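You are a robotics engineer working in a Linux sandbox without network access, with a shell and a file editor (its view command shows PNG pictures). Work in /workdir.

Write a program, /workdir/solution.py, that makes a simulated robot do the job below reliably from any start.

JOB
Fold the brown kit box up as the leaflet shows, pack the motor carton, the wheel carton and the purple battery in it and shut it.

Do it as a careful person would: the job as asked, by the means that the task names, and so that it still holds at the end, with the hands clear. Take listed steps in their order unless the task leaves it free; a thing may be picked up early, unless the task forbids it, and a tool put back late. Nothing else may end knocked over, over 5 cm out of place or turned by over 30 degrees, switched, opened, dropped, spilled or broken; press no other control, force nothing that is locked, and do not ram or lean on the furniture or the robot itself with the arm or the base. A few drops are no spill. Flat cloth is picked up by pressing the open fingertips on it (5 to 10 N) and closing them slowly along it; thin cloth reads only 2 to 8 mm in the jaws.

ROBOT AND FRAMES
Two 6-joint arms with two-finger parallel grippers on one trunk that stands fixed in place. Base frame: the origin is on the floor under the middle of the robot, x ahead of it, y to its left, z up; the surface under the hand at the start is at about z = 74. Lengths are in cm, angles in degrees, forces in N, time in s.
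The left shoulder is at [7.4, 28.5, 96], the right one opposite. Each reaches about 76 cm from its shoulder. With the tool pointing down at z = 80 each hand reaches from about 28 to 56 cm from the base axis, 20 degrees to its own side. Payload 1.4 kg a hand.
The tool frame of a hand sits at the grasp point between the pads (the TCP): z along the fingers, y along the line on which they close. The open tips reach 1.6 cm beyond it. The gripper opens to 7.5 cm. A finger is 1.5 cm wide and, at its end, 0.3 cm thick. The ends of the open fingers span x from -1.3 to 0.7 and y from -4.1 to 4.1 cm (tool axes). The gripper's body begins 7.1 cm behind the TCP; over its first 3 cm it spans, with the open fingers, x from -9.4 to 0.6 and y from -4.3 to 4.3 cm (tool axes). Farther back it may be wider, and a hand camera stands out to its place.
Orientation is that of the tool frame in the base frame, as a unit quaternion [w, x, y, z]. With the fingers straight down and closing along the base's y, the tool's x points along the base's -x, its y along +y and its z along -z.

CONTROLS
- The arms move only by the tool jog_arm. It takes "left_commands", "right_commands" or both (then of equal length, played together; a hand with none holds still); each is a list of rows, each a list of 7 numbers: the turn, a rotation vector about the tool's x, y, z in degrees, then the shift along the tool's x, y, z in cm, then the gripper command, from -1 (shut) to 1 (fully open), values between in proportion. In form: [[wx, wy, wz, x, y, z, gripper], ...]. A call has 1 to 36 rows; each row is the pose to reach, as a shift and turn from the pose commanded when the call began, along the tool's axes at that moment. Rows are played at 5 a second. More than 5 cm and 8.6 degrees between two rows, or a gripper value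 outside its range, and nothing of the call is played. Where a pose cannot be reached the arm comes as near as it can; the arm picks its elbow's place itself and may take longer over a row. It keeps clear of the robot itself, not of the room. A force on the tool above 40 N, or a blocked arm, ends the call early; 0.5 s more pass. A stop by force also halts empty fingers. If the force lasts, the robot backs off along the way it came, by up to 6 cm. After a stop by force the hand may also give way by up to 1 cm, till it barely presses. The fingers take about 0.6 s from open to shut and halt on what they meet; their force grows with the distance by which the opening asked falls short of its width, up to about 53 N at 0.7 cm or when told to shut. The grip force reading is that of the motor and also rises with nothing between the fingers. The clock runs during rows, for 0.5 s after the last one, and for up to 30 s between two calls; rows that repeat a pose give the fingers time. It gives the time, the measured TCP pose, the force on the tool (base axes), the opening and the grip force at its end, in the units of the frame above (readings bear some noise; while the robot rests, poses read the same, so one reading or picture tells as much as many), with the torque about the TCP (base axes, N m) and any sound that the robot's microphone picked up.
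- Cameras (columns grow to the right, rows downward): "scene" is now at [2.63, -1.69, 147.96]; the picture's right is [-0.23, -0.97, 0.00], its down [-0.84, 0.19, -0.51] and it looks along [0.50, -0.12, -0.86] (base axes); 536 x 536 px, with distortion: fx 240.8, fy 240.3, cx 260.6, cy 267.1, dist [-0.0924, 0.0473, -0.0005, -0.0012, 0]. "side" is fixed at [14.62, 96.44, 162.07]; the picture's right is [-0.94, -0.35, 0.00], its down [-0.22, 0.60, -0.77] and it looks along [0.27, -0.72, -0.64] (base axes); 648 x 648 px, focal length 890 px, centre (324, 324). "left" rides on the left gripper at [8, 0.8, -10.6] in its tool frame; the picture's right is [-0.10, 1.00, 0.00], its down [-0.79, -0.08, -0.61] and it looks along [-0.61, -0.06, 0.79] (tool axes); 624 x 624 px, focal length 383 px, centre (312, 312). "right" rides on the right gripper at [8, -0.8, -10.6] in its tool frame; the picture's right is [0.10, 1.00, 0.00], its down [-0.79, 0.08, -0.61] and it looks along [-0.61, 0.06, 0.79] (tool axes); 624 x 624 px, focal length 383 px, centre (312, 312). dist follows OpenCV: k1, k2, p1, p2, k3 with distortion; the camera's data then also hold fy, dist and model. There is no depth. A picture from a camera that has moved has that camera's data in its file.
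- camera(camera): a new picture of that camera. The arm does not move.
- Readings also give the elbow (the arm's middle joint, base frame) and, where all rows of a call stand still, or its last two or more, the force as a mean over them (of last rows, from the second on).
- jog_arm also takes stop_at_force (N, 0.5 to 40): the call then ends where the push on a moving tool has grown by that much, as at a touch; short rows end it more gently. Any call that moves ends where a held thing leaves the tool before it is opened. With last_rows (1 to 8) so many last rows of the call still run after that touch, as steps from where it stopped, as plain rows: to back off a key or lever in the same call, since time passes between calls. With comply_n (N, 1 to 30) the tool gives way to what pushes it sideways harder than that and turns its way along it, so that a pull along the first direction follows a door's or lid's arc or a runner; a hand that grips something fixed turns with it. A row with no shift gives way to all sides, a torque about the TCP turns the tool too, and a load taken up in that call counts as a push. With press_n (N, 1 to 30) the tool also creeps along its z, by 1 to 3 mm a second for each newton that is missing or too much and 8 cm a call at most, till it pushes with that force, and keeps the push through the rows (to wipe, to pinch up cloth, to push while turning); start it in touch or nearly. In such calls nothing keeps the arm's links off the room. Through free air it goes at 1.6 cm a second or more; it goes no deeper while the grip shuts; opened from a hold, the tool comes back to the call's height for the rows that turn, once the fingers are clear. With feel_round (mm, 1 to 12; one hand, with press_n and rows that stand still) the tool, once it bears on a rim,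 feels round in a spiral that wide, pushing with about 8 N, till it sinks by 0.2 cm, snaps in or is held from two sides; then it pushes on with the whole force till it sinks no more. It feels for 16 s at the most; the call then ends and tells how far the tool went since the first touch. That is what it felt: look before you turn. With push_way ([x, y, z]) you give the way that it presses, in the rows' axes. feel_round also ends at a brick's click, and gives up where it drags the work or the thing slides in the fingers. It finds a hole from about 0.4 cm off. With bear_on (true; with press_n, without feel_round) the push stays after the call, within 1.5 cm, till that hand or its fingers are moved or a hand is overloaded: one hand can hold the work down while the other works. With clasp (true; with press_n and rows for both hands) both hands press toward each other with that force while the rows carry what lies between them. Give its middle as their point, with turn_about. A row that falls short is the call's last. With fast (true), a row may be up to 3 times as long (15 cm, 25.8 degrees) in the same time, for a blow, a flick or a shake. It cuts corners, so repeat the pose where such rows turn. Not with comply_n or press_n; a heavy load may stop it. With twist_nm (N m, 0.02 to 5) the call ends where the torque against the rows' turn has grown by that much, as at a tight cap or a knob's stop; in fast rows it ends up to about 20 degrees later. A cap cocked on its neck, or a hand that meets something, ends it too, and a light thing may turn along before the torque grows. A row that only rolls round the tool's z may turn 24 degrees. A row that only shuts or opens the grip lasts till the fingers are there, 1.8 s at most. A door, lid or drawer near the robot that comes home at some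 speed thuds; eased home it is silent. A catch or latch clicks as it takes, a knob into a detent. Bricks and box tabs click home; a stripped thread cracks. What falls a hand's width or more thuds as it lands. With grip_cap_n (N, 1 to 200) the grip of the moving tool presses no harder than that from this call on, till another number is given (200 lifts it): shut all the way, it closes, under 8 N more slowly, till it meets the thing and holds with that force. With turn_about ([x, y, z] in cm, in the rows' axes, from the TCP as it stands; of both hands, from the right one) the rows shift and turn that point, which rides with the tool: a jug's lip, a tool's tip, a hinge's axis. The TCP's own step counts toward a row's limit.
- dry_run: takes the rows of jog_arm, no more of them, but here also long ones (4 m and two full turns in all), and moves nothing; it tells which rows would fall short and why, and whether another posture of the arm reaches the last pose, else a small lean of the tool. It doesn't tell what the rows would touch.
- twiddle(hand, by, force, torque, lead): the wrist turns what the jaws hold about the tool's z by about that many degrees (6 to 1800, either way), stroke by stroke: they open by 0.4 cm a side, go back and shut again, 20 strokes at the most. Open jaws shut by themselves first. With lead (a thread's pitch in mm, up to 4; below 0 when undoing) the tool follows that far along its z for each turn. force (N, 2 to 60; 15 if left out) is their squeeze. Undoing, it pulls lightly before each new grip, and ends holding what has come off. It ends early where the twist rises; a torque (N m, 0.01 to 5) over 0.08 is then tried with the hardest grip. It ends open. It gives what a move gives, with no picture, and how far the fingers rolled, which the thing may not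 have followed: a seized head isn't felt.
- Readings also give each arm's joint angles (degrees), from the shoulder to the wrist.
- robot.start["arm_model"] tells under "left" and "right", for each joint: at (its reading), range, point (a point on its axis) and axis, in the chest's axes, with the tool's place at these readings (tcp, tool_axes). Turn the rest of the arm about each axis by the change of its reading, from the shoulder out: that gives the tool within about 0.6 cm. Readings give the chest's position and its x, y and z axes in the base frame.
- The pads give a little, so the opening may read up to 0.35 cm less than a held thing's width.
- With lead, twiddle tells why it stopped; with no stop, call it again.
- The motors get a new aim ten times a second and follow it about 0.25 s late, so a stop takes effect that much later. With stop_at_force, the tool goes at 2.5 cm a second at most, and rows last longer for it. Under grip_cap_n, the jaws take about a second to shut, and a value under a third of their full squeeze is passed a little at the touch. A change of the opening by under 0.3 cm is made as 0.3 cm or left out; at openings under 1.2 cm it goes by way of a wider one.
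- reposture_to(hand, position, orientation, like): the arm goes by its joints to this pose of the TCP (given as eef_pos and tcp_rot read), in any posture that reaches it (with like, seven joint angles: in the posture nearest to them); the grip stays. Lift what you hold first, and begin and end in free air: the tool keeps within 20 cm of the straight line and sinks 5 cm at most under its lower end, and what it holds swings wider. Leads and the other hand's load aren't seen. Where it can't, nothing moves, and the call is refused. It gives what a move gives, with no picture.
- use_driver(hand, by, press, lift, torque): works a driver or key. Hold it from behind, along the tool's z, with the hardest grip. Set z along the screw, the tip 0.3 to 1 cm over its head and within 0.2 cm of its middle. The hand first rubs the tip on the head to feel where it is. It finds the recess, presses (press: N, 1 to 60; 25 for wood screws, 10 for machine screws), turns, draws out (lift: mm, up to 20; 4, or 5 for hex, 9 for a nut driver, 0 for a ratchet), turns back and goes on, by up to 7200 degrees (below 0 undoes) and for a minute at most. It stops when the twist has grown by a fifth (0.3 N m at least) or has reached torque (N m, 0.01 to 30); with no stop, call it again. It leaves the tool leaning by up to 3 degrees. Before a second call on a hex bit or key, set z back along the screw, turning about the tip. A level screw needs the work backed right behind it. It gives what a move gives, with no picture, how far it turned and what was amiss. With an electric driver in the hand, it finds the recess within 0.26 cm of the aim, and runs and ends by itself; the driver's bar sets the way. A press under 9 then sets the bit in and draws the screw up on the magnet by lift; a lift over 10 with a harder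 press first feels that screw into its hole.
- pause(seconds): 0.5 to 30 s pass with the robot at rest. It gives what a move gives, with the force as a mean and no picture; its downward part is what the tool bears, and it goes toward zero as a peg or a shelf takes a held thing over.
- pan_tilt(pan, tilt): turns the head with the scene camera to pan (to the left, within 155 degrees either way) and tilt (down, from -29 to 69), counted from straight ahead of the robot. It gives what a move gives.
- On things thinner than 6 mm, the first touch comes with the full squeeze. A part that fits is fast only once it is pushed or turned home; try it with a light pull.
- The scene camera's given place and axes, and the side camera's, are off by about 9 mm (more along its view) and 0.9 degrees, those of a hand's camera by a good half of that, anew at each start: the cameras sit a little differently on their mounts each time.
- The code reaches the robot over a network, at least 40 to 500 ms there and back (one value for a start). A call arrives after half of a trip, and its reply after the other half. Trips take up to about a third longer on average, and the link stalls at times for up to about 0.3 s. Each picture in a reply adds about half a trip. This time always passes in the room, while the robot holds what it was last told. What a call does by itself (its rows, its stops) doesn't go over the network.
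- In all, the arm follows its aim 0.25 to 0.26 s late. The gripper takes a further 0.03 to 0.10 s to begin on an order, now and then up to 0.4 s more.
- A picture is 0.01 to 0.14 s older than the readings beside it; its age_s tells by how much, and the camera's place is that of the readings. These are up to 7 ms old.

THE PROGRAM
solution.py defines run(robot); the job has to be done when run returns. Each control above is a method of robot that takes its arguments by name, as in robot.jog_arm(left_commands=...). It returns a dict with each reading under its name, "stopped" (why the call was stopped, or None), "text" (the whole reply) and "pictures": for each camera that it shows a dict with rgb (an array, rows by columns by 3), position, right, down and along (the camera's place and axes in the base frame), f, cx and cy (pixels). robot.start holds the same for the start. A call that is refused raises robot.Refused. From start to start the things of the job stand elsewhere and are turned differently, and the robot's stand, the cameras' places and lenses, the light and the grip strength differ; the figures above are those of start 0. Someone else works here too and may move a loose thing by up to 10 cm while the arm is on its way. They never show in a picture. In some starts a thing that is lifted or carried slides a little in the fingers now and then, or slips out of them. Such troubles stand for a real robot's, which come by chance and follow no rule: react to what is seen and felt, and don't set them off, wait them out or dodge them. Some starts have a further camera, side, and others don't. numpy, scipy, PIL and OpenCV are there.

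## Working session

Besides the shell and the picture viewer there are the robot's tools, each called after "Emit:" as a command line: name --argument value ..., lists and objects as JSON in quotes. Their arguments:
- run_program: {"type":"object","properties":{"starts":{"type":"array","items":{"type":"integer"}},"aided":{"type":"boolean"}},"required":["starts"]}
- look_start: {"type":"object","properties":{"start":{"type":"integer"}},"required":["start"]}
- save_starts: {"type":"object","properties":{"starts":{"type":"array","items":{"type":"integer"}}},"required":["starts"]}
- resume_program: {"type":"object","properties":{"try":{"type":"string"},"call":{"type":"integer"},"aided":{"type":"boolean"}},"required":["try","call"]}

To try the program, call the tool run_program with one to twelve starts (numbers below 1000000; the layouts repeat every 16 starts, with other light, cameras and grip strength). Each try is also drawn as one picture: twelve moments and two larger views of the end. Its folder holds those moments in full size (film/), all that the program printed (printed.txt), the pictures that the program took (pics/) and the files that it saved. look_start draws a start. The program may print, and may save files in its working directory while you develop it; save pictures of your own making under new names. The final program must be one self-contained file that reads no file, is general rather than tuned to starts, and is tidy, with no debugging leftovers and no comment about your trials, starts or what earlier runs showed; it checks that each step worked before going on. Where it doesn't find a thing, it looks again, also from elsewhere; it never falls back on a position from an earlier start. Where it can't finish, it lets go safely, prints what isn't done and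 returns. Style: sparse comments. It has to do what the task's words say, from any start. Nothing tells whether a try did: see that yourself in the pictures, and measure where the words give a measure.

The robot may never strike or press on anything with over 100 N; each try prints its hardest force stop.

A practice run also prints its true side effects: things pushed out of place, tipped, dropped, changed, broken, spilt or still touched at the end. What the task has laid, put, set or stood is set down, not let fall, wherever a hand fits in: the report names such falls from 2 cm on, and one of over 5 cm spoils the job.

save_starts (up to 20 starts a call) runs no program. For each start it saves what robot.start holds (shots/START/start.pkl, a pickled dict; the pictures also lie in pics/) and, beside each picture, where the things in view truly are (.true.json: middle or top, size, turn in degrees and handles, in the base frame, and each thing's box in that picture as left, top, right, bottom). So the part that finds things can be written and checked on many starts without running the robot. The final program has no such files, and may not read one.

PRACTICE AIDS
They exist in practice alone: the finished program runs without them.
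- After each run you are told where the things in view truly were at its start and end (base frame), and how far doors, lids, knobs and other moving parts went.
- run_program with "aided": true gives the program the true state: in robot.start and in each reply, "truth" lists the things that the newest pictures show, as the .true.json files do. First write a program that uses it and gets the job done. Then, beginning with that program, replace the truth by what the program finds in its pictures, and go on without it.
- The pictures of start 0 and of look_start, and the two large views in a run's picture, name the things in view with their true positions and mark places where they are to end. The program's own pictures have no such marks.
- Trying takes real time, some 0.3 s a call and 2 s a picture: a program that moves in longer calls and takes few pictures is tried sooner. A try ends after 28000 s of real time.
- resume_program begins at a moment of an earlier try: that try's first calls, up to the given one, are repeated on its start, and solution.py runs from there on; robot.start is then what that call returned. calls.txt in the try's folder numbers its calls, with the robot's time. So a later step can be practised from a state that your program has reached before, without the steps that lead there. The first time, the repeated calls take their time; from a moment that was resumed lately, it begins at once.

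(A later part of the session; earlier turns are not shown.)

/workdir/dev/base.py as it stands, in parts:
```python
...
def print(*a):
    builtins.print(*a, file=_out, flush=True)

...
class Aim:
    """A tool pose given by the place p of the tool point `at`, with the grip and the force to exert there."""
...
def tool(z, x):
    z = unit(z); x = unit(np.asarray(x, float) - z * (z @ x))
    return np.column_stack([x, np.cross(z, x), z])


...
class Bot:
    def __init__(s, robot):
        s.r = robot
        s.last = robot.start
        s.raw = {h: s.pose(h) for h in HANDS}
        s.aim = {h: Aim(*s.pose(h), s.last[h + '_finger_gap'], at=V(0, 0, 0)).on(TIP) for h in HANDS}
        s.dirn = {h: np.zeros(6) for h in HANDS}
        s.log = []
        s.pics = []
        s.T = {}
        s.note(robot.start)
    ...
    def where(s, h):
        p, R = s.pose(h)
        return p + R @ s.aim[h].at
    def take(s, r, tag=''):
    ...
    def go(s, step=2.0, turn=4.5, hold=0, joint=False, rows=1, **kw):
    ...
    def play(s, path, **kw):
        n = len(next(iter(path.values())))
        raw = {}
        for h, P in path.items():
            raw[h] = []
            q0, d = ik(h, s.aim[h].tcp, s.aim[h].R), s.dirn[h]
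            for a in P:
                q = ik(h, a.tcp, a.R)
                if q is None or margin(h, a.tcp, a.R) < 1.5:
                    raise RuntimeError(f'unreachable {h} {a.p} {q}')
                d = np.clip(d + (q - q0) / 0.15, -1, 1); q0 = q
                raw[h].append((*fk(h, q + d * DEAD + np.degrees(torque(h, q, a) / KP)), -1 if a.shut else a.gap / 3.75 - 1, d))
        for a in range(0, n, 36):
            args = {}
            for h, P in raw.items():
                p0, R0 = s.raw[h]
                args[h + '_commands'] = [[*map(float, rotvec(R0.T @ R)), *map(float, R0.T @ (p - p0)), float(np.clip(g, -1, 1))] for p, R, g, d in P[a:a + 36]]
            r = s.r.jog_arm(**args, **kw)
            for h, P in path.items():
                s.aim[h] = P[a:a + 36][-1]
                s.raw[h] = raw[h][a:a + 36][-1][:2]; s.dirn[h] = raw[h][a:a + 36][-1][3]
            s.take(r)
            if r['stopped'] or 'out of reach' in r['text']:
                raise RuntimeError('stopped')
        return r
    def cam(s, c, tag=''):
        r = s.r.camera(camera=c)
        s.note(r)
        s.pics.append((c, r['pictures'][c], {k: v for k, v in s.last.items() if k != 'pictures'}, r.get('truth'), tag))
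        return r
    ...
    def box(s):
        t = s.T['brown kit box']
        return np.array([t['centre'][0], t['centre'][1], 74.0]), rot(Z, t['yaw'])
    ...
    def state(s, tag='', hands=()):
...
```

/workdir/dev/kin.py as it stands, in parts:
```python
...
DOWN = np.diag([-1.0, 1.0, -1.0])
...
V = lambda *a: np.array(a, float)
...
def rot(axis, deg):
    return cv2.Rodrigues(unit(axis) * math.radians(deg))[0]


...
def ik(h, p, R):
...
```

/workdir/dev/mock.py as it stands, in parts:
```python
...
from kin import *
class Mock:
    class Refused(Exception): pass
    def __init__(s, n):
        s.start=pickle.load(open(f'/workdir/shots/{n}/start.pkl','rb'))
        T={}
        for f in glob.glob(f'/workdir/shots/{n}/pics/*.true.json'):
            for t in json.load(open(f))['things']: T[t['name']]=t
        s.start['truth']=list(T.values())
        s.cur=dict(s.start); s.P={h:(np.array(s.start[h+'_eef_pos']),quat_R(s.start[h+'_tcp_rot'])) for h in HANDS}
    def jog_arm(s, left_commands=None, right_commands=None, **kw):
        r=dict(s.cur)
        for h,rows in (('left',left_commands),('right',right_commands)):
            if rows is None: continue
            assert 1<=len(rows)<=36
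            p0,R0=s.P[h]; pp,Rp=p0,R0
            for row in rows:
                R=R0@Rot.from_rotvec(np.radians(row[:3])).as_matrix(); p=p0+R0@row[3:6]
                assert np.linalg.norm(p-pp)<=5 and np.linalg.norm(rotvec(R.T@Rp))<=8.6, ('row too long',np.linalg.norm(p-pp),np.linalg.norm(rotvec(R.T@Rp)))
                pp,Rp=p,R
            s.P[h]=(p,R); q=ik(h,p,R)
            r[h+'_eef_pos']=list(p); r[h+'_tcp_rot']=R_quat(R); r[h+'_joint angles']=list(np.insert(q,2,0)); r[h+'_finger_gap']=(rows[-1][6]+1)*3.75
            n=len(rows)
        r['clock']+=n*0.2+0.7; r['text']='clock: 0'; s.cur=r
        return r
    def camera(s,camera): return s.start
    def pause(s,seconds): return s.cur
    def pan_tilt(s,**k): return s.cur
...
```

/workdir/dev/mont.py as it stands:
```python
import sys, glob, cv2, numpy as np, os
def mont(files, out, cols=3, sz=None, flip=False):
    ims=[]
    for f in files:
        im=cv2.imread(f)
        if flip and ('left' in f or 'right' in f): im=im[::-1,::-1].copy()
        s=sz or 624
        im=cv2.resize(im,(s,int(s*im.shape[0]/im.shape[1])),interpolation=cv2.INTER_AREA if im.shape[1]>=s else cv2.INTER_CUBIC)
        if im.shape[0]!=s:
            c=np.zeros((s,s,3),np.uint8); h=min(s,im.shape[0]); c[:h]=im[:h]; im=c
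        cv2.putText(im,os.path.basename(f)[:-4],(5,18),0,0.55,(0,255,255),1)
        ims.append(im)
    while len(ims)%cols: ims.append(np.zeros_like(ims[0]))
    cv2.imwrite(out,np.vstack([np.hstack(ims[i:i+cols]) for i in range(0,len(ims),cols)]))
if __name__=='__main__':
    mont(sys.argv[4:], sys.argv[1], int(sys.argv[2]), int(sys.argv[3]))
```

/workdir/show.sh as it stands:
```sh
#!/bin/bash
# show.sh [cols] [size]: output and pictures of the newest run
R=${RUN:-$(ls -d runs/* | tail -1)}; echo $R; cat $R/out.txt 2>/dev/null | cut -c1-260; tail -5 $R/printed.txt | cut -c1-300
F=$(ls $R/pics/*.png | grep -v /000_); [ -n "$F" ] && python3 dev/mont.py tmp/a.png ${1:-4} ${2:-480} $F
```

```bash
cd /workdir; python3 - <<'EOF'
import pickle
log,pics=pickle.load(open('runs/014_start6/log.pkl','rb'))
for tag,r,a in log[:10]:
    print(r['clock'], r['left_eef_pos'], r['left_force'], r['right_eef_pos'], r['right_force'])
print(log[3][1]['text'])
import json
for t in pics[2][3]: print(t)
EOF
```

```text
31.1 [42.97, 22.89, 82.28] [0.5, -0.7, -3.2] [26.16, 6.16, 85.24] [0.0, -0.7, 2.5]
35.0 [42.65, 22.97, 75.8] [0.0, -0.4, 17.4] [26.26, 6.28, 85.24] [0.8, -0.8, 2.2]
38.9 [42.65, 22.97, 75.8] [1.0, -0.9, 17.7] [27.24, 6.43, 73.42] [-2.5, -2.9, 1.8]
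40.7 [42.66, 22.97, 75.8] [0.0, -0.1, 17.3] [27.61, 6.0, 74.19] [-3.3, -0.3, -4.5]
42.0 [42.66, 22.97, 75.8] [0.0, -1.5, 19.2] [27.68, 5.96, 74.57] [-3.3, 0.9, -5.5]
43.0 [42.68, 22.94, 75.81] [0.8, -0.5, 20.2] [27.88, 5.79, 74.9] [-4.3, 0.3, -5.1]
44.1 [42.71, 22.87, 75.82] [2.0, 0.1, 18.7] [28.21, 5.54, 75.13] [-4.2, -0.8, -4.1]
45.1 [42.73, 22.87, 75.83] [0.7, -0.4, 18.1] [28.36, 5.43, 75.46] [-5.1, -3.1, -2.3]
47.4 [42.73, 22.86, 75.81] [1.5, -1.2, 17.9] [26.27, 5.95, 76.01] [1.9, 4.4, -2.9]
49.8 [42.85, 22.73, 75.82] [-0.2, -0.8, 17.5] [30.1, 6.2, 77.71] [-2.8, -1.8, -2.1]
clock: 40.7
left_eef_pos: [42.66, 22.97, 75.8]
left_tcp_rot: [0.106, 0.289, 0.945, -0.111]
left_force: [0.0, -0.1, 17.3]
left_moment: [0.13, 0.19, 0.01]
left_finger_gap: 0.0
left_gripper_force: 43.0
left_joint angles: [7.2, 37.8, 0.0, 107.7, 24.5, 75.4, -25.5]
left_elbow: [23.99, 27.7, 116.88]
right_eef_pos: [27.61, 6.0, 74.19]
right_tcp_rot: [-0.177, 0.771, -0.611, -0.019]
right_force: [-3.3, -0.3, -4.5]
right_moment: [0.06, -0.03, -0.07]
right_finger_gap: 0.0
right_gripper_force: 42.1
right_joint angles: [63.7, 40.8, 0.0, 109.2, 9.7, 92.1, -40.0]
right_elbow: [14.51, -12.68, 116.0]
right joints allow a turn about the tool's z of: [160.0, -70.0]
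chest position: [-0.02, -0.02, 95.99]
chest axes: [[1.0, 0.0, 0.0003], [0.0, 1.0, 0.0001], [-0.0003, -0.0001, 1.0]]
head pan, tilt: [0.0, 57.1]
{'name': 'brown kit box', 'centre': [41.0, 14.5, 74.7], 'size': [18.3, 17.3, 0.3], 'yaw': 12.0, 'tilt': 4, 'foot_top_z': [74.0, 75.5]}
{'name': 'motor carton', 'centre': [59.6, -24.6, 75.9], 'size': [6.2, 3.2, 3.0], 'yaw': -139.0, 'tilt': 0, 'foot_top_z': [74.4, 77.4]}
{'name': 'brown kit box inside', 'top': [41.0, 14.7, 74.9], 'size': [15.6, 13.6], 'yaw': 12.0}
{'name': 'wheel carton', 'centre': [55.0, -18.7, 75.6], 'size': [4.4, 4.4, 2.4], 'yaw': -139.0, 'tilt': 0, 'foot_top_z': [74.4, 76.8]}
{'name': 'purple battery', 'centre': [50.3, -12.9, 75.2], 'size': [4.8, 2.6, 1.7], 'yaw': -144.0, 'tilt': 0, 'foot_top_z': [74.4, 76.1]}
{'name': 'brown kit box left front ear', 'centre': [32.0, 1.2, 75.7], 'handles': [[33.4, -0.8, 75.8]], 'moves': 'turns', 'axis': [-0.98, -0.2, 0.07], 'pivot': [31.3, 4.0, 75.5], 'now': -0.0, 'shut_open': [90.0, 0.0]}
{'name': 'brown kit box back wall', 'centre': [38.8, 25.3, 74.1], 'moves': 'turns', 'axis': [0.98, 0.2, 0.0], 'pivot': [39.3, 23.0, 74.1], 'now': 4.1, 'shut_open': [90.0, 0.0]}
{'name': 'brown kit box left side', 'centre': [29.7, 12.2, 74.9], 'moves': 'turns', 'axis': [-0.2, 0.98, -0.07], 'pivot': [32.1, 12.7, 74.7], 'now': 3.8, 'shut_open': [90.0, 0.0]}
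{'name': 'brown kit box right back ear', 'centre': [50.1, 27.6, 74.2], 'handles': [[49.3, 29.5, 74.2]], 'moves': 'turns', 'axis': [0.98, 0.2, 0.0], 'pivot': [50.7, 25.0, 74.2], 'now': 3.8, 'shut_open': [90.0, 0.0]}
{'name': 'brown kit box right side', 'centre': [52.3, 16.9, 74.7], 'moves': 'turns', 'axis': [0.2, -0.98, 0.07], 'pivot': [50.0, 16.4, 74.7], 'now': 0.1, 'shut_open': [90.0, 0.0]}
{'name': 'brown kit box lid', 'centre': [36.6, 35.7, 74.2], 'moves': 'turns', 'axis': [0.98, 0.2, 0.0], 'pivot': [38.3, 27.7, 74.2], 'now': -0.1, 'shut_open': [90.0, 0.0]}
{'name': 'brown kit box front wall', 'centre': [43.3, 3.7, 75.5], 'moves': 'turns', 'axis': [-0.98, -0.2, 0.0], 'pivot': [42.8, 6.1, 75.3], 'now': -0.0, 'shut_open': [90.0, 0.0]}
{'name': 'brown kit box left back ear', 'centre': [27.5, 23.0, 74.2], 'handles': [[28.0, 25.1, 73.9]], 'moves': 'turns', 'axis': [0.98, 0.2, -0.07], 'pivot': [28.0, 20.3, 74.3], 'now': 0.2, 'shut_open': [90.0, 0.0]}
{'name': 'brown kit box wall top', 'centre': [43.8, 1.0, 75.7], 'moves': 'turns', 'axis': [-0.98, -0.2, 0.0], 'pivot': [43.7, 1.4, 75.7], 'now': -0.0, 'shut_open': [90.0, 0.0]}
{'name': 'brown kit box right lid wing', 'centre': [46.9, 38.1, 74.2], 'handles': [[48.0, 39.5, 74.2]], 'moves': 'turns', 'axis': [0.2, -0.98, 0.0], 'pivot': [45.2, 37.4, 74.1], 'now': 0.1, 'shut_open': [90.0, 0.0]}
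{'name': 'brown kit box inner wall', 'centre': [44.4, -1.6, 75.9], 'handles': [[44.7, -3.1, 76.0]], 'moves': 'turns', 'axis': [-0.98, -0.2, 0.0], 'pivot': [43.9, 0.7, 75.7], 'now': -0.0, 'shut_open': [90.0, 0.0]}
```

View /workdir/tmp/a.png

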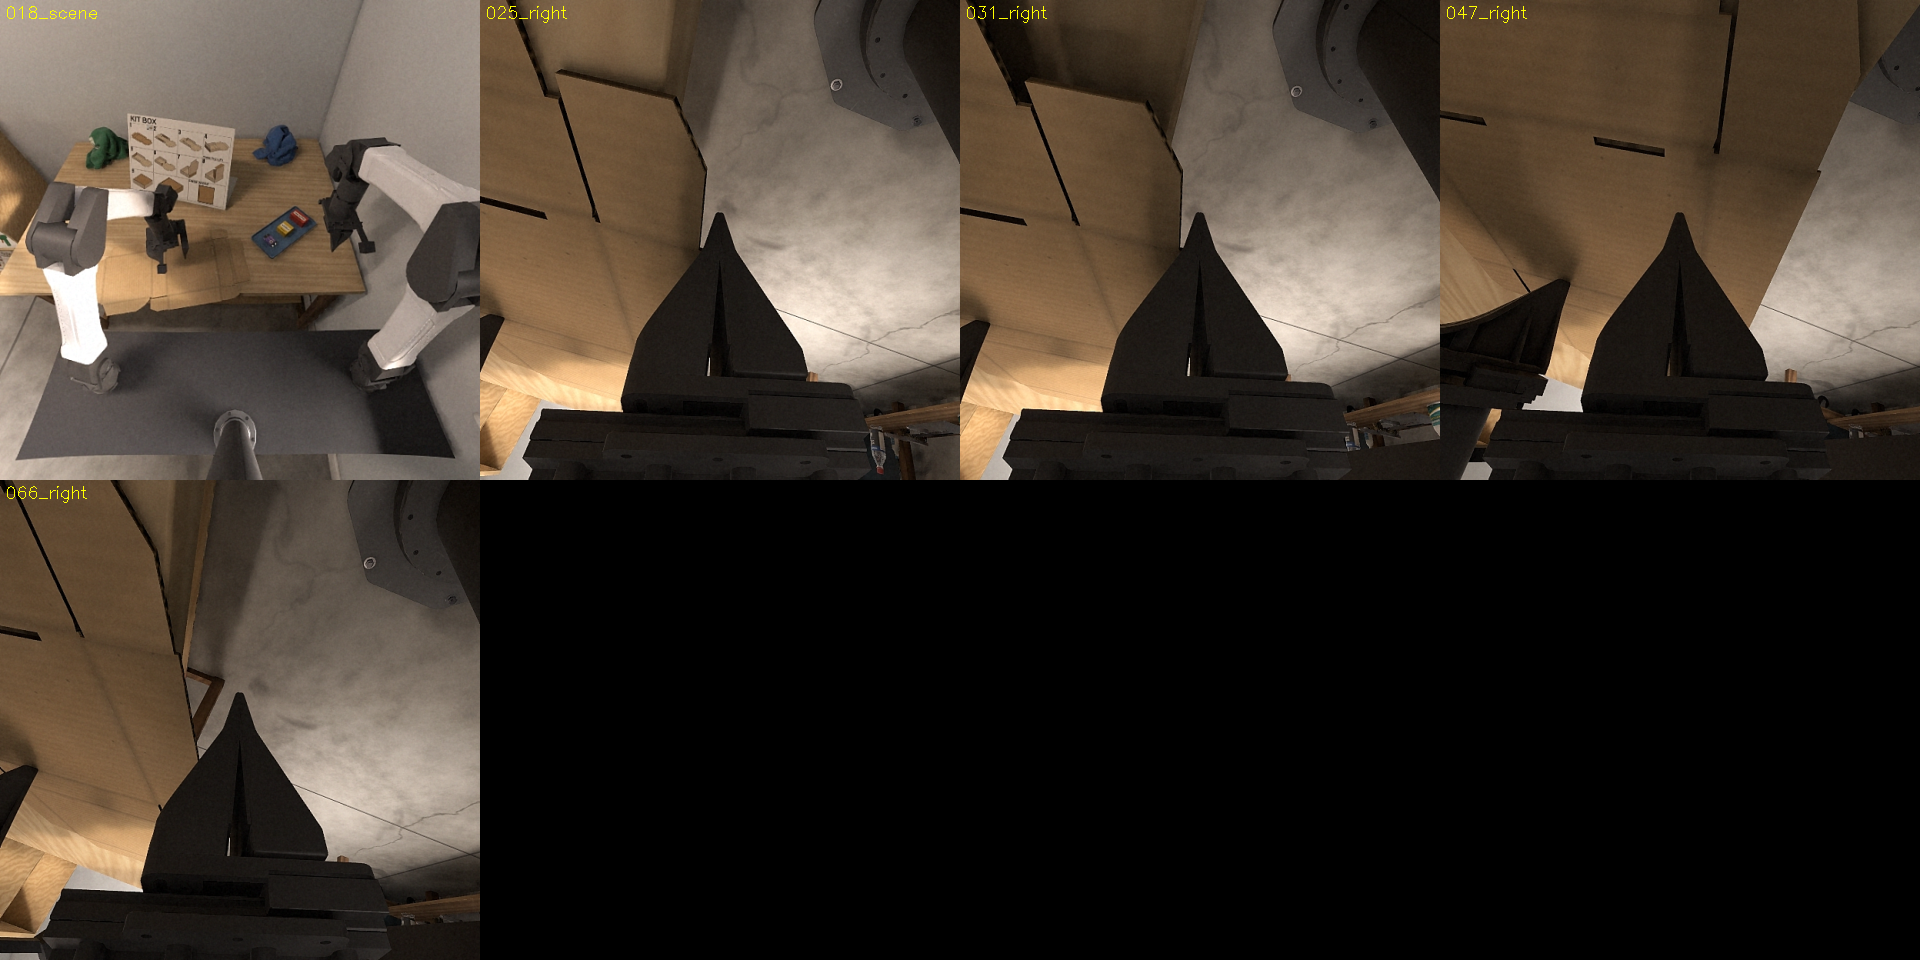

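```bash
cd /workdir; cat > dev/e11.py <<'EOF'
def exp(b):
    b.cam('scene')
    o, B = b.box()
    P = lambda u, v, w: o + B @ V(u, v, w)
    RR = lambda f: B @ rot(Y, f) @ tool(V(0, 0.15, -1), -Y)
    def I(u, w, f, g, F=0, shut=False):
        return Aim(P(-u, 0, w), RR(f), g, (0, 0, -F), V(0, -g / 2, 1.6), shut)
    g = 7.5
    b.go(left=Aim(V(35, 40, 95), DOWN), right=I(7, 8, -18, g), joint=True)
    b.go(right=[I(7, 1.5, -18, g), I(7, 0.3, -18, g), I(7, 0.3, -18, g, 15)], hold=1, step=0.7); b.state('down', ['right'])
    z = b.where('right')[2] - 74
    s = 7 * np.sin(np.radians(18))
    for a in (0, 5, 10, 20, 30, 45, 60):
        ui = 7.2 + 1.4 * a / 60
        d = V(9.15 + 4.85 * np.cos(np.radians(a)) - ui, 4.85 * np.sin(np.radians(a)))
        g = np.sqrt(d @ d - s * s); f = np.degrees(np.arctan2(d[1], d[0]) - np.arctan2(s, g))
        b.go(right=I(ui, z, f, g, 15), turn=2, hold=1); b.state(f'a {a} f {f:.0f} g {g:.1f} grip {b.last["right_gripper_force"]}', ['right'])
    b.cam('right')
    def rel():
        b.go(right=I(ui, z, 0, 7.5, 10), hold=2); b.state('released')
        b.take(b.r.pause(seconds=5)); b.state('after 5 s', [])
    rel()
    for f in (0, 20, 40):
        b.go(right=[I(ui, z, 0, 2.5, 15), I(ui, z, 0, 0.8, 15), I(ui, z, f, 0.8, 15)], rows=5, hold=3); b.state(f'squeezed {f}', ['right'])
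        if f == 20: b.cam('right')
        rel()
    b.take(b.r.pause(seconds=30)); b.state('after 30 s', [])
    b.cam('right')
EOF
cat dev/kin.py dev/base.py dev/e11.py > solution.py; python3 dev/mock.py 7; tail -1 tmp/out.txt
```

```text
mock ok 38.6
FAILED unreachable right [31.93065332  8.49337433 67.79563481] None
```

Emit:
resume_program --try "013_start6" --call 12 --aided true

```text
start 6: the program ran to its end; ended at 43 s after 9 calls; force stops 0; side effects: kit box is still touched; kit box left side is still touched; picture: runs/015_start6/film.png
truly, at the start (base frame, cm): brown kit box middle [48.2, 13.8, 74.1], turned 9.0 degrees; motor carton middle [59.6, -24.6, 75.9], turned -139.0 degrees; brown kit box inside top [48.1, 13.9, 74.3], turned 9.0 degrees; wheel carton middle [55.0, -18.7, 75.6], turned -139.0 degrees; purple battery middle [50.3, -12.9, 75.2], turned -144.0 degrees; brown kit box left side middle [36.7, 12.0, 74.1], turned to 0.0 degrees (shut 90.0, open 0.0); brown kit box left back ear middle [35.1, 22.9, 74.1], turned to 0.0 degrees (shut 90.0, open 0.0); brown kit box left front ear middle [38.4, 0.9, 74.1], turned to -0.0 degrees (shut 90.0, open 0.0); blue parts tray middle [55.0, -18.7, 74.6], turned -141.0 degrees; brown kit box back wall middle [46.5, 24.7, 74.1], turned to -0.0 degrees (shut 90.0, open 0.0); brown kit box front wall middle [49.8, 2.8, 74.1], turned to -0.0 degrees (shut 90.0, open 0.0); brown kit box inner wall middle [50.6, -2.6, 74.1], turned to 0.0 degrees (shut 90.0, open 0.0); brown kit box left lid wing middle [34.4, 33.9, 74.1], turned to 0.0 degrees (shut 90.0, open 0.0); brown kit box wall top middle [50.2, 0.1, 74.1], turned to -0.0 degrees (shut 90.0, open 0.0); brown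 kit box lid middle [44.9, 35.1, 74.1], turned to 0.0 degrees (shut 90.0, open 0.0); brown kit box right side middle [59.6, 15.5, 74.1], turned to 0.0 degrees (shut 90.0, open 0.0)
truly, at the end (base frame, cm): brown kit box middle [40.7, 14.7, 74.1], turned 10.0 degrees; motor carton middle [59.6, -24.6, 75.9], turned -139.0 degrees; brown kit box inside top [40.7, 14.8, 74.3], turned 10.0 degrees; wheel carton middle [55.0, -18.7, 75.6], turned -139.0 degrees; purple battery middle [50.3, -12.9, 75.2], turned -144.0 degrees; brown kit box left side middle [29.7, 12.7, 75.4], turned to 32.0 degrees (shut 90.0, open 0.0); brown kit box left front ear middle [31.7, 1.7, 75.4], turned to 0.0 degrees (shut 90.0, open 0.0); brown kit box left back ear middle [27.8, 23.6, 75.4], turned to 0.1 degrees (shut 90.0, open 0.0); brown kit box front wall middle [42.7, 3.8, 74.2], turned to 0.1 degrees (shut 90.0, open 0.0); brown kit box wall top middle [43.1, 1.1, 74.2], turned to 0.0 degrees (shut 90.0, open 0.0); brown kit box back wall middle [38.8, 25.6, 74.1], turned to 0.0 degrees (shut 90.0, open 0.0); brown kit box inner wall middle [43.6, -1.6, 74.2], turned to 0.0 degrees (shut 90.0, open 0.0); brown kit box right side middle [52.1, 16.7, 74.2], turned to 0.1 degrees (shut 90.0, open 0.0); brown kit box lid middle [37.0, 36.0, 74.2], turned to -0.0 degrees (shut 90.0, open 0.0); brown kit box right front ear middle [54.1, 5.6, 74.2], turned to 0.0 degrees (shut 90.0, open 0.0); brown kit box lid flap middle [35.2, 45.9, 74.2], turned to 0.0 degrees (shut 90.0, open 0.0)
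truly, parts that move: brown kit box left side turns from 90 (shut) to 0 (open) degrees: 0 at the start, 0 to 32 on the way, 32 at the end; brown kit box left back ear turns from 90 (shut) to 0 (open) degrees: 0 at the start, 0 to 0.2 on the way, 0.1 at the end; brown kit box left front ear turns from 90 (shut) to 0 (open) degrees: -0 at the start, -0 to -0 on the way, 0 at the end; brown kit box back wall turns from 90 (shut) to 0 (open) degrees: -0 at the start, -0 to -0 on the way, 0 at the end; brown kit box front wall turns from 90 (shut) to 0 (open) degrees: -0 at the start, -0 to 0.1 on the way, 0.1 at the end; brown kit box inner wall turns from 90 (shut) to 0 (open) degrees: 0 at the start, 0 to 0 on the way, 0 at the end; brown kit box left lid wing turns from 90 (shut) to 0 (open) degrees: 0 at the start, 0 to 0 on the way, 0 at the end; brown kit box wall top turns from 90 (shut) to 0 (open) degrees: -0 at the start, -0 to -0 on the way, 0 at the end
```

```bash
cd /workdir; ./show.sh
```

```text
runs/015_start6
[36] down: box [40.8, 14.7, 74.1] 10 t0 |  | r at [-7.9 -0.1  0.7] err [-0.8 -0.2  0.4] F [  3.   -0.1 -20.4] gap 7.51
[37] a 0 f -19 g 6.4 grip 3.0: box [40.7, 14.7, 74.1] 10 t0 | left side 1 | r at [-7.8 -0.3  0.8] err [-0.6 -0.3  0.2] F [  2.1  -0.  -19.1] gap 6.56
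[38] a 5 f -15 g 6.3 grip 10.6: box [40.7, 14.7, 74.1] 10 t0 | left side 6 | r at [-7.9 -0.3  0.7] err [-0.6 -0.3  0. ] F [  1.8  -0.1 -19. ] gap 6.43
[39] a 10 f -12 g 6.2 grip 8.8: box [40.7, 14.7, 74.1] 10 t0 | left side 10 | r at [-7.9 -0.3  0.6] err [-0.5 -0.3 -0. ] F [  1.4  -0.2 -18.9] gap 6.4
[41] a 20 f -5 g 5.9 grip 11.6: box [40.7, 14.7, 74.1] 10 t0 | left side 21 | r at [-8.  -0.3  0.6] err [-0.3 -0.3 -0.1] F [  0.5  -0.4 -18.2] gap 6.1
[43] a 30 f 3 g 5.6 grip 6.0: box [40.7, 14.7, 74.1] 10 t0 | left side 32 | r at [-8.1 -0.3  0.5] err [-0.2 -0.3 -0.1] F [ -0.5  -0.5 -14.7] gap 5.64
FAILED unreachable right [32.62457643 13.27608494 74.65716198] None
```

```bash
cd /workdir; sed -i "s/tool(V(0, 0.15, -1), -Y)/tool(V(0, -0.15, -1), Y)/; s/V(0, -g \/ 2, 1.6)/V(0, g \/ 2, 1.6)/; s/left=Aim(V(35, 40, 95), DOWN), right=I/left=I/; s/right=/left=/g; s/'right'/'left'/g; s/right_gripper/left_gripper/; s/b.go(left=I(7, 8, -18, g), joint=True)/b.go(left=I(7, 8, -18, g))/" dev/e11.py
python3 - <<'EOF'
s=open('/workdir/dev/mock.py').read()
s=s.replace("        s.start['truth']=list(T.values())\n","        if len(sys.argv)>2: T['brown kit box']['centre'][:2]=map(float,sys.argv[2:4]); T['brown kit box']['yaw']=float(sys.argv[4])\n        s.start['truth']=list(T.values())\n")
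s=s.replace("s.P[h]=(p,R); q=ik(h,p,R)","s.P[h]=(p,R); q=ik(h,p,R)\n            if s.bot: p,R=s.bot.want[h].tcp,s.bot.want[h].R")
s=s.replace("class Mock:\n","class Mock:\n    bot=None\n")
open('/workdir/dev/mock.py','w').write(s)
s=open('/workdir/dev/base.py').read()
s=s.replace("            r = s.r.jog_arm(**args, **kw)\n","            s.want = {h: P[a:a + 36][-1] for h, P in path.items()}\n            r = s.r.jog_arm(**args, **kw)\n")
s=s.replace("        s.r = robot\n","        s.r = robot\n        if type(robot).__name__ == 'Mock': robot.bot = s\n")
open('/workdir/dev/base.py','w').write(s)
EOF
cat dev/kin.py dev/base.py dev/e11.py > solution.py; python3 dev/mock.py 6 40.7 14.7 10; tail -1 tmp/out.txt
```

```text
mock ok 44.2
[44] after 30 s: box [40.7, 14.7, 74.1] 10 t0 | 
```

Emit:
resume_program --try "013_start6" --call 12 --aided true

```text
start 6: the program ran to its end; ended at 122 s after 25 calls; force stops 0; side effects: none; picture: runs/016_start6/film.png
truly, at the start (base frame, cm): brown kit box middle [48.2, 13.8, 74.1], turned 9.0 degrees; motor carton middle [59.6, -24.6, 75.9], turned -139.0 degrees; brown kit box inside top [48.1, 13.9, 74.3], turned 9.0 degrees; wheel carton middle [55.0, -18.7, 75.6], turned -139.0 degrees; purple battery middle [50.3, -12.9, 75.2], turned -144.0 degrees; brown kit box left side middle [36.7, 12.0, 74.1], turned to 0.0 degrees (shut 90.0, open 0.0); brown kit box left back ear middle [35.1, 22.9, 74.1], turned to 0.0 degrees (shut 90.0, open 0.0); brown kit box left front ear middle [38.4, 0.9, 74.1], turned to -0.0 degrees (shut 90.0, open 0.0); blue parts tray middle [55.0, -18.7, 74.6], turned -141.0 degrees; brown kit box back wall middle [46.5, 24.7, 74.1], turned to -0.0 degrees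 (shut 90.0, open 0.0); brown kit box front wall middle [49.8, 2.8, 74.1], turned to -0.0 degrees (shut 90.0, open 0.0); brown kit box inner wall middle [50.6, -2.6, 74.1], turned to 0.0 degrees (shut 90.0, open 0.0); brown kit box left lid wing middle [34.4, 33.9, 74.1], turned to 0.0 degrees (shut 90.0, open 0.0); brown kit box wall top middle [50.2, 0.1, 74.1], turned to -0.0 degrees (shut 90.0, open 0.0); brown kit box lid middle [44.9, 35.1, 74.1], turned to 0.0 degrees (shut 90.0, open 0.0); brown kit box right side middle [59.6, 15.5, 74.1], turned to 0.0 degrees (shut 90.0, open 0.0)
truly, at the end (base frame, cm): brown kit box middle [41.3, 13.9, 74.2], turned 2.0 degrees; motor carton middle [59.6, -24.6, 75.9], turned -139.0 degrees; brown kit box inside top [41.3, 14.1, 74.3], turned 2.0 degrees; wheel carton middle [55.0, -18.7, 75.6], turned -139.0 degrees; purple battery middle [50.3, -12.9, 75.2], turned -144.0 degrees; brown kit box left side middle [29.7, 13.5, 74.1], turned to -3.4 degrees (shut 90.0, open 0.0); brown kit box left back ear middle [29.4, 24.5, 74.1], turned to 0.2 degrees (shut 90.0, open 0.0); brown kit box left front ear middle [30.1, 2.3, 74.2], turned to 1.0 degrees (shut 90.0, open 0.0); brown kit box back wall middle [40.9, 25.0, 74.2], turned to 0.1 degrees (shut 90.0, open 0.0); brown kit box front wall middle [41.7, 2.9, 74.2], turned to -0.0 degrees (shut 90.0, open 0.0); brown kit box wall top middle [41.8, 0.1, 74.2], turned to 0.0 degrees (shut 90.0, open 0.0); brown kit box left lid wing middle [30.0, 35.5, 74.2], turned to 0.0 degrees (shut 90.0, open 0.0); brown kit box inner wall middle [41.9, -2.6, 74.2], turned to 0.0 degrees (shut 90.0, open 0.0); brown kit box lid middle [40.5, 35.5, 74.2], turned to 0.0 degrees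 (shut 90.0, open 0.0); brown kit box right side middle [52.9, 14.3, 74.2], turned to 0.1 degrees (shut 90.0, open 0.0); brown kit box right back ear middle [52.4, 25.4, 74.2], turned to 0.9 degrees (shut 90.0, open 0.0)
truly, parts that move: brown kit box left side turns from 90 (shut) to 0 (open) degrees: 0 at the start, -14.5 to 0.1 on the way, -3.4 at the end; brown kit box left back ear turns from 90 (shut) to 0 (open) degrees: 0 at the start, 0 to 0.2 on the way, 0.2 at the end; brown kit box left front ear turns from 90 (shut) to 0 (open) degrees: -0 at the start, -0 to 1.2 on the way, 1 at the end; brown kit box back wall turns from 90 (shut) to 0 (open) degrees: -0 at the start, -0 to 1.9 on the way, 0.1 at the end; brown kit box front wall turns from 90 (shut) to 0 (open) degrees: -0 at the start, -0.4 to -0 on the way, -0 at the end; brown kit box inner wall turns from 90 (shut) to 0 (open) degrees: 0 at the start, 0 to 0 on the way, 0 at the end; brown kit box left lid wing turns from 90 (shut) to 0 (open) degrees: 0 at the start, 0 to 0 on the way, 0 at the end; brown kit box wall top turns from 90 (shut) to 0 (open) degrees: -0 at the start, -0 to -0 on the way, 0 at the end
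```

```bash
cd /workdir; ./show.sh
```

```text
runs/016_start6
[34] down: box [40.4, 14.6, 76.2] 10 t11 | left side -14, left front ear 1, back wall 2 | l at [-6.9 -0.3  1.1] err [-0.3 -0.4  0.8] F [  5.7  -0.5 -23.3] gap 7.48
[35] a 0 f -19 g 6.4 grip 0.7: box [40.3, 14.5, 75.7] 9 t9 | left side -12, left front ear 1, back wall 1 | l at [-7.9 -0.1  0.9] err [-1.1 -0.1 -0.2] F [  3.8   0.  -17.8] gap 6.48
[36] a 5 f -15 g 6.3 grip 0.5: box [40.2, 14.5, 74.2] 8 t0 | left side -5, left front ear 1, right back ear 1 | l at [-8.8  0.1  0.5] err [-2.   0.2 -0.6] F [  3.    0.4 -14. ] gap 6.48
[38] a 10 f -12 g 6.2 grip 0.8: box [39.7, 14.5, 74.2] 7 t0 | left side -4, left front ear 1, right back ear 1 | l at [-8.8  0.1  0.4] err [-2.4  0.4 -0.7] F [  3.5   0.7 -16.3] gap 6.18
[39] a 20 f -5 g 5.9 grip 0.4: box [39.7, 14.4, 74.2] 7 t0 | left side -4, left front ear 1, right back ear 1 | l at [-8.7  0.3  0.3] err [-2.1  0.5 -0.8] F [  2.    0.7 -14.8] gap 5.89
[41] a 30 f 3 g 5.6 grip 0.1: box [39.6, 14.4, 74.2] 7 t0 | left side -4, left front ear 1, right back ear 1 | l at [-8.6  0.4  0.3] err [-1.8  0.6 -0.8] F [  1.1   0.5 -13. ] gap 5.59
[43] a 45 f 15 g 5.1 grip 0.0: box [39.6, 14.4, 74.2] 7 t0 | left side -4, left front ear 1, right back ear 1 | l at [-8.5  0.4  0.3] err [-1.4  0.7 -0.8] F [ 1.   0.  -9.9] gap 5.27
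[46] a 60 f 30 g 4.7 grip 0.1: box [40.3, 14.3, 74.2] 8 t0 | left side -4, left front ear 1, right back ear 1 | l at [-8.2  0.4  0.1] err [-0.1  0.4 -1. ] F [ 1.  -0.5 -9.3] gap 4.59
[48] released: box [39.7, 14.4, 74.2] 7 t0 | left side -3, left front ear 1, right back ear 1
[54] after 5 s: box [39.7, 14.4, 74.2] 7 t0 | left side -3, left front ear 1, right back ear 1
[58] squeezed 0: box [40.2, 14.1, 74.3] 4 t1 | left side -8, left front ear 1, right back ear 1 | l at [-11.1   0.4   0.1] err [-3.1  0.7 -1. ] F [  2.3   1.  -11.4] gap 0.7
[60] released: box [40.6, 13.9, 74.2] 2 t0 | left side -7, left front ear 1, right back ear 1
[65] after 5 s: box [40.6, 13.9, 74.2] 2 t0 | left side -7, left front ear 1, right back ear 1
[70] squeezed 20: box [40.8, 13.9, 74.2] 2 t0 | left side -5, left front ear 1, right back ear 1 | l at [-9.9  0.3  0.1] err [-1.3  0.7 -1. ] F [ 2.  -0.1 -7. ] gap 0.7
[72] released: box [40.8, 13.9, 74.2] 2 t0 | left side -4, left front ear 1, right back ear 1
[78] after 5 s: box [40.8, 13.9, 74.2] 2 t0 | left side -4, left front ear 1, right back ear 1
[82] squeezed 40: box [42.1, 13.7, 74.1] 3 t0 | left front ear 1, right back ear 1 | l at [-9.7  0.5 -0.2] err [ 0.2  0.5 -1.3] F [ 2.2 -0.9 -8.9] gap 0.68
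[85] released: box [41.3, 13.9, 74.2] 2 t0 | left side -3, left front ear 1, right back ear 1
[91] after 5 s: box [41.3, 13.9, 74.2] 2 t0 | left side -3, left front ear 1, right back ear 1
[122] after 30 s: box [41.3, 13.9, 74.2] 2 t0 | left side -3, left front ear 1, right back ear 1
```

```bash
cd /workdir; sed -i "s/b.go(left=\[I(7, 1.5, -18, g), I(7, 0.3/b.go(left=[I(9.5, 4, -18, g), I(9.5, 1, -18, g), I(7.7, 1, -18, g), I(7.7, 0.3/; s/I(7, 0.3, -18, g, 15)/I(7.7, 0.3, -18, g, 15)/; s/ui = 7.2 + 1.4/ui = 7.4 + 1.2/; s/I(ui, z/I(ui + 0.5, z/g" dev/e11.py; cat dev/kin.py dev/base.py dev/e11.py > solution.py; python3 dev/mock.py 6 40.7 14.7 10; tail -1 tmp/out.txt
```

```text
mock ok 45.2
[45] after 30 s: box [40.7, 14.7, 74.1] 10 t0 | 
```

Emit:
resume_program --try "013_start6" --call 12 --aided true

```text
start 6: the program ran to its end; ended at 123 s after 25 calls; force stops 0; side effects: kit box on the floor; picture: runs/017_start6/film.png
truly, at the start (base frame, cm): brown kit box middle [48.2, 13.8, 74.1], turned 9.0 degrees; motor carton middle [59.6, -24.6, 75.9], turned -139.0 degrees; brown kit box inside top [48.1, 13.9, 74.3], turned 9.0 degrees; wheel carton middle [55.0, -18.7, 75.6], turned -139.0 degrees; purple battery middle [50.3, -12.9, 75.2], turned -144.0 degrees; brown kit box left side middle [36.7, 12.0, 74.1], turned to 0.0 degrees (shut 90.0, open 0.0); brown kit box left back ear middle [35.1, 22.9, 74.1], turned to 0.0 degrees (shut 90.0, open 0.0); brown kit box left front ear middle [38.4, 0.9, 74.1], turned to -0.0 degrees (shut 90.0, open 0.0); blue parts tray middle [55.0, -18.7, 74.6], turned -141.0 degrees; brown kit box back wall middle [46.5, 24.7, 74.1], turned to -0.0 degrees (shut 90.0, open 0.0); brown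 kit box front wall middle [49.8, 2.8, 74.1], turned to -0.0 degrees (shut 90.0, open 0.0); brown kit box inner wall middle [50.6, -2.6, 74.1], turned to 0.0 degrees (shut 90.0, open 0.0); brown kit box left lid wing middle [34.4, 33.9, 74.1], turned to 0.0 degrees (shut 90.0, open 0.0); brown kit box wall top middle [50.2, 0.1, 74.1], turned to -0.0 degrees (shut 90.0, open 0.0); brown kit box lid middle [44.9, 35.1, 74.1], turned to 0.0 degrees (shut 90.0, open 0.0); brown kit box right side middle [59.6, 15.5, 74.1], turned to 0.0 degrees (shut 90.0, open 0.0)
truly, at the end (base frame, cm): brown kit box middle [41.1, -11.6, 2.5], turned 9.0 degrees; motor carton middle [59.6, -24.6, 75.9], turned -139.0 degrees; brown kit box inside top [41.1, -11.4, 2.7], turned 9.0 degrees; wheel carton middle [55.0, -18.7, 75.6], turned -139.0 degrees; purple battery middle [50.3, -12.9, 75.2], turned -144.0 degrees; blue parts tray middle [55.0, -18.7, 74.6], turned -141.0 degrees
truly, parts that move: brown kit box left side turns from 90 (shut) to 0 (open) degrees: 0 at the start, 0 to 8.8 on the way, 0.3 at the end; brown kit box left back ear turns from 90 (shut) to 0 (open) degrees: 0 at the start, 0 to 0.2 on the way, 0.1 at the end; brown kit box left front ear turns from 90 (shut) to 0 (open) degrees: -0 at the start, -0 to 1 on the way, 0.9 at the end; brown kit box back wall turns from 90 (shut) to 0 (open) degrees: -0 at the start, -0 to 0.1 on the way, 0 at the end; brown kit box front wall turns from 90 (shut) to 0 (open) degrees: -0 at the start, -0 to 0.5 on the way, 0.2 at the end; brown kit box inner wall turns from 90 (shut) to 0 (open) degrees: 0 at the start, 0 to 0 on the way, -0 at the end; brown kit box left lid wing turns from 90 (shut) to 0 (open)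 degrees: 0 at the start, 0 to 0 on the way, 0 at the end; brown kit box wall top turns from 90 (shut) to 0 (open) degrees: -0 at the start, -0 to -0 on the way, -0 at the end
```

```bash
cd /workdir; ./show.sh
```

```text
runs/017_start6
[35] down: box [40.7, 14.7, 74.1] 10 t0 |  | l at [-8.3 -0.6  0.3] err [-0.6 -0.6 -0. ] F [  2.6   0.3 -16.5] gap 7.51
[36] a 0 f -19 g 6.2 grip 9.9: box [40.6, 14.6, 74.1] 10 t0 |  | l at [-8.5 -0.5  0.3] err [-0.7 -0.6 -0. ] F [  2.4   0.5 -16.1] gap 6.37
[37] a 5 f -16 g 6.1 grip 2.7: box [40.5, 14.7, 74.1] 10 t0 | left side 5 | l at [-8.5 -0.5  0.4] err [-0.7 -0.5  0.1] F [  3.7   0.1 -19.4] gap 6.26
[39] a 10 f -12 g 6.0 grip 2.8: box [40.5, 14.7, 74.1] 10 t0 | left side 5 | l at [-8.8 -0.4  0.4] err [-0.9 -0.4  0.1] F [  2.7   0.2 -17.2] gap 5.99
[40] a 20 f -5 g 5.7 grip 3.4: box [40.5, 14.7, 74.1] 10 t0 | left side 9 | l at [-9.  -0.3  0.3] err [-0.9 -0.3  0. ] F [  2.6   0.5 -20.1] gap 5.78
[42] a 30 f 3 g 5.5 grip 0.1: box [40.6, 14.7, 74.1] 10 t0 |  | l at [-9.1 -0.3  0.3] err [-0.7 -0.3  0. ] F [  1.3   0.6 -17.1] gap 5.48
[44] a 45 f 15 g 5.0 grip 0.0: box [40.6, 14.7, 74.1] 10 t0 |  | l at [-8.9 -0.3  0.2] err [-0.2 -0.2 -0. ] F [  0.4   0.4 -14.6] gap 5.16
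[47] a 60 f 30 g 4.7 grip 0.1: box [40.5, 14.7, 74.1] 10 t0 |  | l at [-8.7 -0.2  0.1] err [ 0.2 -0.1 -0.2] F [  0.5  -0.1 -12.5] gap 4.81
[49] released: box [40.4, 14.7, 74.1] 10 t0 | 
[55] after 5 s: box [40.4, 14.7, 74.1] 10 t0 | 
[59] squeezed 0: box [36.5, 15.3, 78.3] 14 t37 |  | l at [-7.9  0.5 -0.9] err [-2.8  1.4 -1.2] F [ 2.1  0.4 -8.9] gap 0.78
[61] released: box [36.3, 15.6, 77.9] 16 t35 | left front ear 1
[66] after 5 s: box [36.4, 15.6, 77.9] 16 t35 | left front ear 1
[71] squeezed 20: box [34.4, 15.5, 76.8] 15 t37 | left front ear 1 | l at [-5.3 -0.1 -0.7] err [-2.1  1.5 -1. ] F [ 3.  -0.7 -6.3] gap 0.78
[73] released: box [33.5, 15.8, 76.4] 18 t41 | left front ear 1
[78] after 5 s: box [33.5, 15.8, 76.3] 18 t40 | left front ear 1
   !! 83.6 heard: thud, thud
[84] squeezed 40: box [41.1, -11.6, 2.5] 9 t9 |  | l at [-7.1 27.  -1. ] err [-1.8  1.1 -1.3] F [ 6.1 -1.4 -5.8] gap 0.68
[86] released: box [41.1, -11.6, 2.5] 9 t9 | 
[92] after 5 s: box [41.1, -11.6, 2.5] 9 t9 | 
[123] after 30 s: box [41.1, -11.6, 2.5] 9 t9 | 
```

```bash
cd /workdir; cp runs/015_start6/solution.py tmp/s15.py; python3 - <<'EOF'
s=open('/workdir/tmp/s15.py').read()
e=s[s.index('def exp(b):'):].replace("V(0, 0.15, -1)","V(0, 0.55, -1)")
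e=e.replace("    rel()\n    for f","    if b.T['left side']['now'] < 30: return\n    rel()\n    for f")
open('/workdir/dev/e11.py','w').write(e)
EOF
cat dev/kin.py dev/base.py dev/e11.py > solution.py; sed -i "s/    if b.T\['left side'\]\['now'\] < 30: return/    if b.T['left side']['now'] < 30 and type(b.r).__name__ != 'Mock': return/" solution.py;  python3 dev/mock.py 6 40.7 14.7 10; tail -1 tmp/out.txt
```

```text
mock ok 38.800000000000004
FAILED unreachable right [32.23065332 13.20662567 74.3       ] None
```

Emit:
resume_program --try "013_start6" --call 12 --aided true

```text
start 6: the program ran to its end; ended at 38 s after 5 calls; force stops 0; side effects: kit box is still touched; kit box left side is still touched; picture: runs/018_start6/film.png
truly, at the start (base frame, cm): brown kit box middle [48.2, 13.8, 74.1], turned 9.0 degrees; motor carton middle [59.6, -24.6, 75.9], turned -139.0 degrees; brown kit box inside top [48.1, 13.9, 74.3], turned 9.0 degrees; wheel carton middle [55.0, -18.7, 75.6], turned -139.0 degrees; purple battery middle [50.3, -12.9, 75.2], turned -144.0 degrees; brown kit box left side middle [36.7, 12.0, 74.1], turned to 0.0 degrees (shut 90.0, open 0.0); brown kit box left back ear middle [35.1, 22.9, 74.1], turned to 0.0 degrees (shut 90.0, open 0.0); brown kit box left front ear middle [38.4, 0.9, 74.1], turned to -0.0 degrees (shut 90.0, open 0.0); blue parts tray middle [55.0, -18.7, 74.6], turned -141.0 degrees; brown kit box back wall middle [46.5, 24.7, 74.1], turned to -0.0 degrees (shut 90.0, open 0.0); brown kit box front wall middle [49.8, 2.8, 74.1], turned to -0.0 degrees (shut 90.0, open 0.0); brown kit box inner wall middle [50.6, -2.6, 74.1], turned to 0.0 degrees (shut 90.0, open 0.0); brown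 kit box left lid wing middle [34.4, 33.9, 74.1], turned to 0.0 degrees (shut 90.0, open 0.0); brown kit box wall top middle [50.2, 0.1, 74.1], turned to -0.0 degrees (shut 90.0, open 0.0); brown kit box lid middle [44.9, 35.1, 74.1], turned to 0.0 degrees (shut 90.0, open 0.0); brown kit box right side middle [59.6, 15.5, 74.1], turned to 0.0 degrees (shut 90.0, open 0.0)
truly, at the end (base frame, cm): brown kit box middle [41.2, 15.3, 74.1], turned 10.0 degrees; motor carton middle [59.6, -24.6, 75.9], turned -139.0 degrees; brown kit box inside top [41.2, 15.4, 74.3], turned 10.0 degrees; wheel carton middle [55.0, -18.7, 75.6], turned -139.0 degrees; purple battery middle [50.3, -12.9, 75.2], turned -144.0 degrees; brown kit box left side middle [29.8, 13.3, 74.2], turned to 1.7 degrees (shut 90.0, open 0.0); brown kit box left front ear middle [31.8, 2.2, 74.2], turned to 0.0 degrees (shut 90.0, open 0.0); brown kit box front wall middle [43.1, 4.4, 74.2], turned to 0.1 degrees (shut 90.0, open 0.0); brown kit box left back ear middle [27.9, 24.1, 74.2], turned to 0.2 degrees (shut 90.0, open 0.0); brown kit box wall top middle [43.6, 1.7, 74.2], turned to 0.0 degrees (shut 90.0, open 0.0); brown kit box inner wall middle [44.1, -1.0, 74.2], turned to 0.0 degrees (shut 90.0, open 0.0); brown kit box back wall middle [39.3, 26.2, 74.1], turned to 0.0 degrees (shut 90.0, open 0.0); brown kit box right side middle [52.6, 17.3, 74.2], turned to 0.1 degrees (shut 90.0, open 0.0); brown kit box lid middle [37.4, 36.6, 74.2], turned to -0.0 degrees (shut 90.0, open 0.0); brown kit box right front ear middle [54.5, 6.2, 74.2], turned to -0.0 degrees (shut 90.0, open 0.0); brown kit box lid flap middle [35.7, 46.5, 74.2], turned to 0.0 degrees (shut 90.0, open 0.0)
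truly, parts that move: brown kit box left side turns from 90 (shut) to 0 (open) degrees: 0 at the start, 0 to 1.7 on the way, 1.7 at the end; brown kit box left back ear turns from 90 (shut) to 0 (open) degrees: 0 at the start, 0 to 0.2 on the way, 0.2 at the end; brown kit box left front ear turns from 90 (shut) to 0 (open) degrees: -0 at the start, -0 to -0 on the way, 0 at the end; brown kit box back wall turns from 90 (shut) to 0 (open) degrees: -0 at the start, -0 to -0 on the way, 0 at the end; brown kit box front wall turns from 90 (shut) to 0 (open) degrees: -0 at the start, -0 to 0.1 on the way, 0.1 at the end; brown kit box inner wall turns from 90 (shut) to 0 (open) degrees: 0 at the start, 0 to 0 on the way, 0 at the end; brown kit box left lid wing turns from 90 (shut) to 0 (open) degrees: 0 at the start, 0 to 0 on the way, 0 at the end; brown kit box wall top turns from 90 (shut) to 0 (open) degrees: -0 at the start, -0 to -0 on the way, 0 at the end
```

```bash
cd /workdir; ./show.sh
```

```text
runs/018_start6
[36] down: box [41.2, 15.3, 74.1] 10 t0 |  | r at [-8.1 -0.5  1.1] err [-0.5  0.   0.8] F [  3.7   2.1 -21.1] gap 7.51
   !! 37.7 stopped in row 2 (right hand): the arm was blocked (hand on something outside); the commanded pose is now the measured one
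FAILED stopped
```

```bash
cd /workdir; cat dev/e2.py | head -60; ls runs/003_start0/pics | grep png | tr '\n' ' '; RUN=runs/003_start0 ./show.sh 5 380 >/dev/null; cat shots/0/pics/000_left.true.json | head -c 1500
```

```text
def run(robot):
    b = Bot(robot)
    out = []
    def snap(c):
        r = b.cam(c)
        out.append((c, r['pictures'][c], {k: v for k, v in b.last.items() if k != 'pictures'}, r.get('truth')))
    P = lambda *a: np.array(a, float)
    # blank from above
    for p, tilt in (((36, 5, 92), 10), ((40, -5, 86), 15), ((40, 14, 86), 15), ((38, 28, 86), 15), ((50, -5, 86), 15), ((50, 14, 86), 15), ((50, 28, 86), 15)):
        b.go(left=(P(*p), rot(Y, tilt) @ DOWN, -1), hold=2); snap('left')
    # look at the right hand with the left camera
    b.go(left=(P(38, 22, 98), DOWN, 1))
    RL = rot(X, -50) @ rot(Z, -90) @ DOWN
    b.go(left=(P(38, 14, 92), RL, 1), right=(P(40, -12, 88), DOWN, 1), hold=2); snap('left'); snap('side')
    for yaw in (45, 90):
        b.go(right=(P(40, -12, 88), rot(Z, yaw) @ DOWN, 1), hold=2); snap('left')
    b.go(right=(P(40, -12, 88), rot(Z, 90) @ DOWN, -1), hold=4); snap('left')
    for yaw in (45, 0, -45, -80):
        b.go(right=(P(40, -12, 88), rot(Z, yaw) @ DOWN, -1), hold=2); snap('left')
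    b.go(right=(P(40, -12, 88), rot(Z, -80) @ DOWN, 1), hold=4); snap('left')
    b.go(right=(P(40, -12, 88), rot(X, 60) @ DOWN, 1), hold=4); snap('left'); snap('right')
    b.go(right=(P(40, -12, 88), rot(X, 60) @ DOWN, -1), hold=4); snap('left'); snap('right')
    pickle.dump(out, open('e2.pkl', 'wb'))
000_left.png 000_right.png 000_scene.png 000_side.png 002_left.png 004_left.png 007_left.png 009_left.png 012_left.png 014_left.png 017_left.png 021_left.png 022_side.png 024_left.png 027_left.png 029_left.png 031_left.png 034_left.png 036_left.png 039_left.png 041_left.png 044_left.png 045_right.png 047_left.png 048_right.png {"time_s": 0.0, "things": [{"name": "brown kit box", "centre": [47.5, 4.8, 74.1], "size": [18.3, 17.3, 0.3], "yaw": 3.0, "tilt": 0, "foot_top_z": [74.0, 74.3], "box": [235, 257, 408, 390]}, {"name": "motor carton", "centre": [43.5, -32.7, 75.9], "size": [6.2, 3.2, 3.0], "yaw": 139.0, "tilt": 0, "foot_top_z": [74.4, 77.4]}, {"name": "brown kit box inside", "top": [47.5, 5.0, 74.3], "size": [15.6, 13.6], "yaw": 3.0}, {"name": "wheel carton", "centre": [48.7, -27.3, 75.6], "size": [4.4, 4.4, 2.4], "yaw": 139.0, "tilt": 0, "foot_top_z": [74.4, 76.8], "box": [0, 318, 67, 373]}, {"name": "purple battery", "centre": [53.9, -21.9, 75.2], "size": [4.8, 2.6, 1.7], "yaw": 134.0, "tilt": 0, "foot_top_z": [74.4, 76.1], "box": [76, 359, 113, 391]}, {"name": "brown kit box left side", "centre": [35.9, 4.3, 74.1], "moves": "turns", "axis": [-0.05, 1.0, 0.0], "pivot": [38.3, 4.4, 74.1], "now": 0.0, "shut_open": [90.0, 0.0], "box": [230, 212, 412, 263]}, {"name": "brown kit box left front ear", "centre": [36.5, -6.9, 74.1], "handles": [[37.5, -9.2, 74.1]], "moves": "turns", "axis": [-1.0, -0.05, 0.0], "pivot": [36.3, -4.0, 74.1], "now": -0.0, "shut_open": [90.0, 0.0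], "box": [170, 219, 238, 262]}, {"name": "brown kit box left back ear", "centre": [35.5, 15.3, 74.1], "handles": [[36.3, 17.4, 74.1]], "moves": "turns", "axis": [1.0, 0.05, 0.0], "pivot": [35.5, 12.6, 74.1], "now": 0.0, "shut_open": [90.0, 0.0], "box": [405, 212, 468, 256]}, {"name": "blue parts tray", "centre": [48.7, -27.3, 74.6]
```

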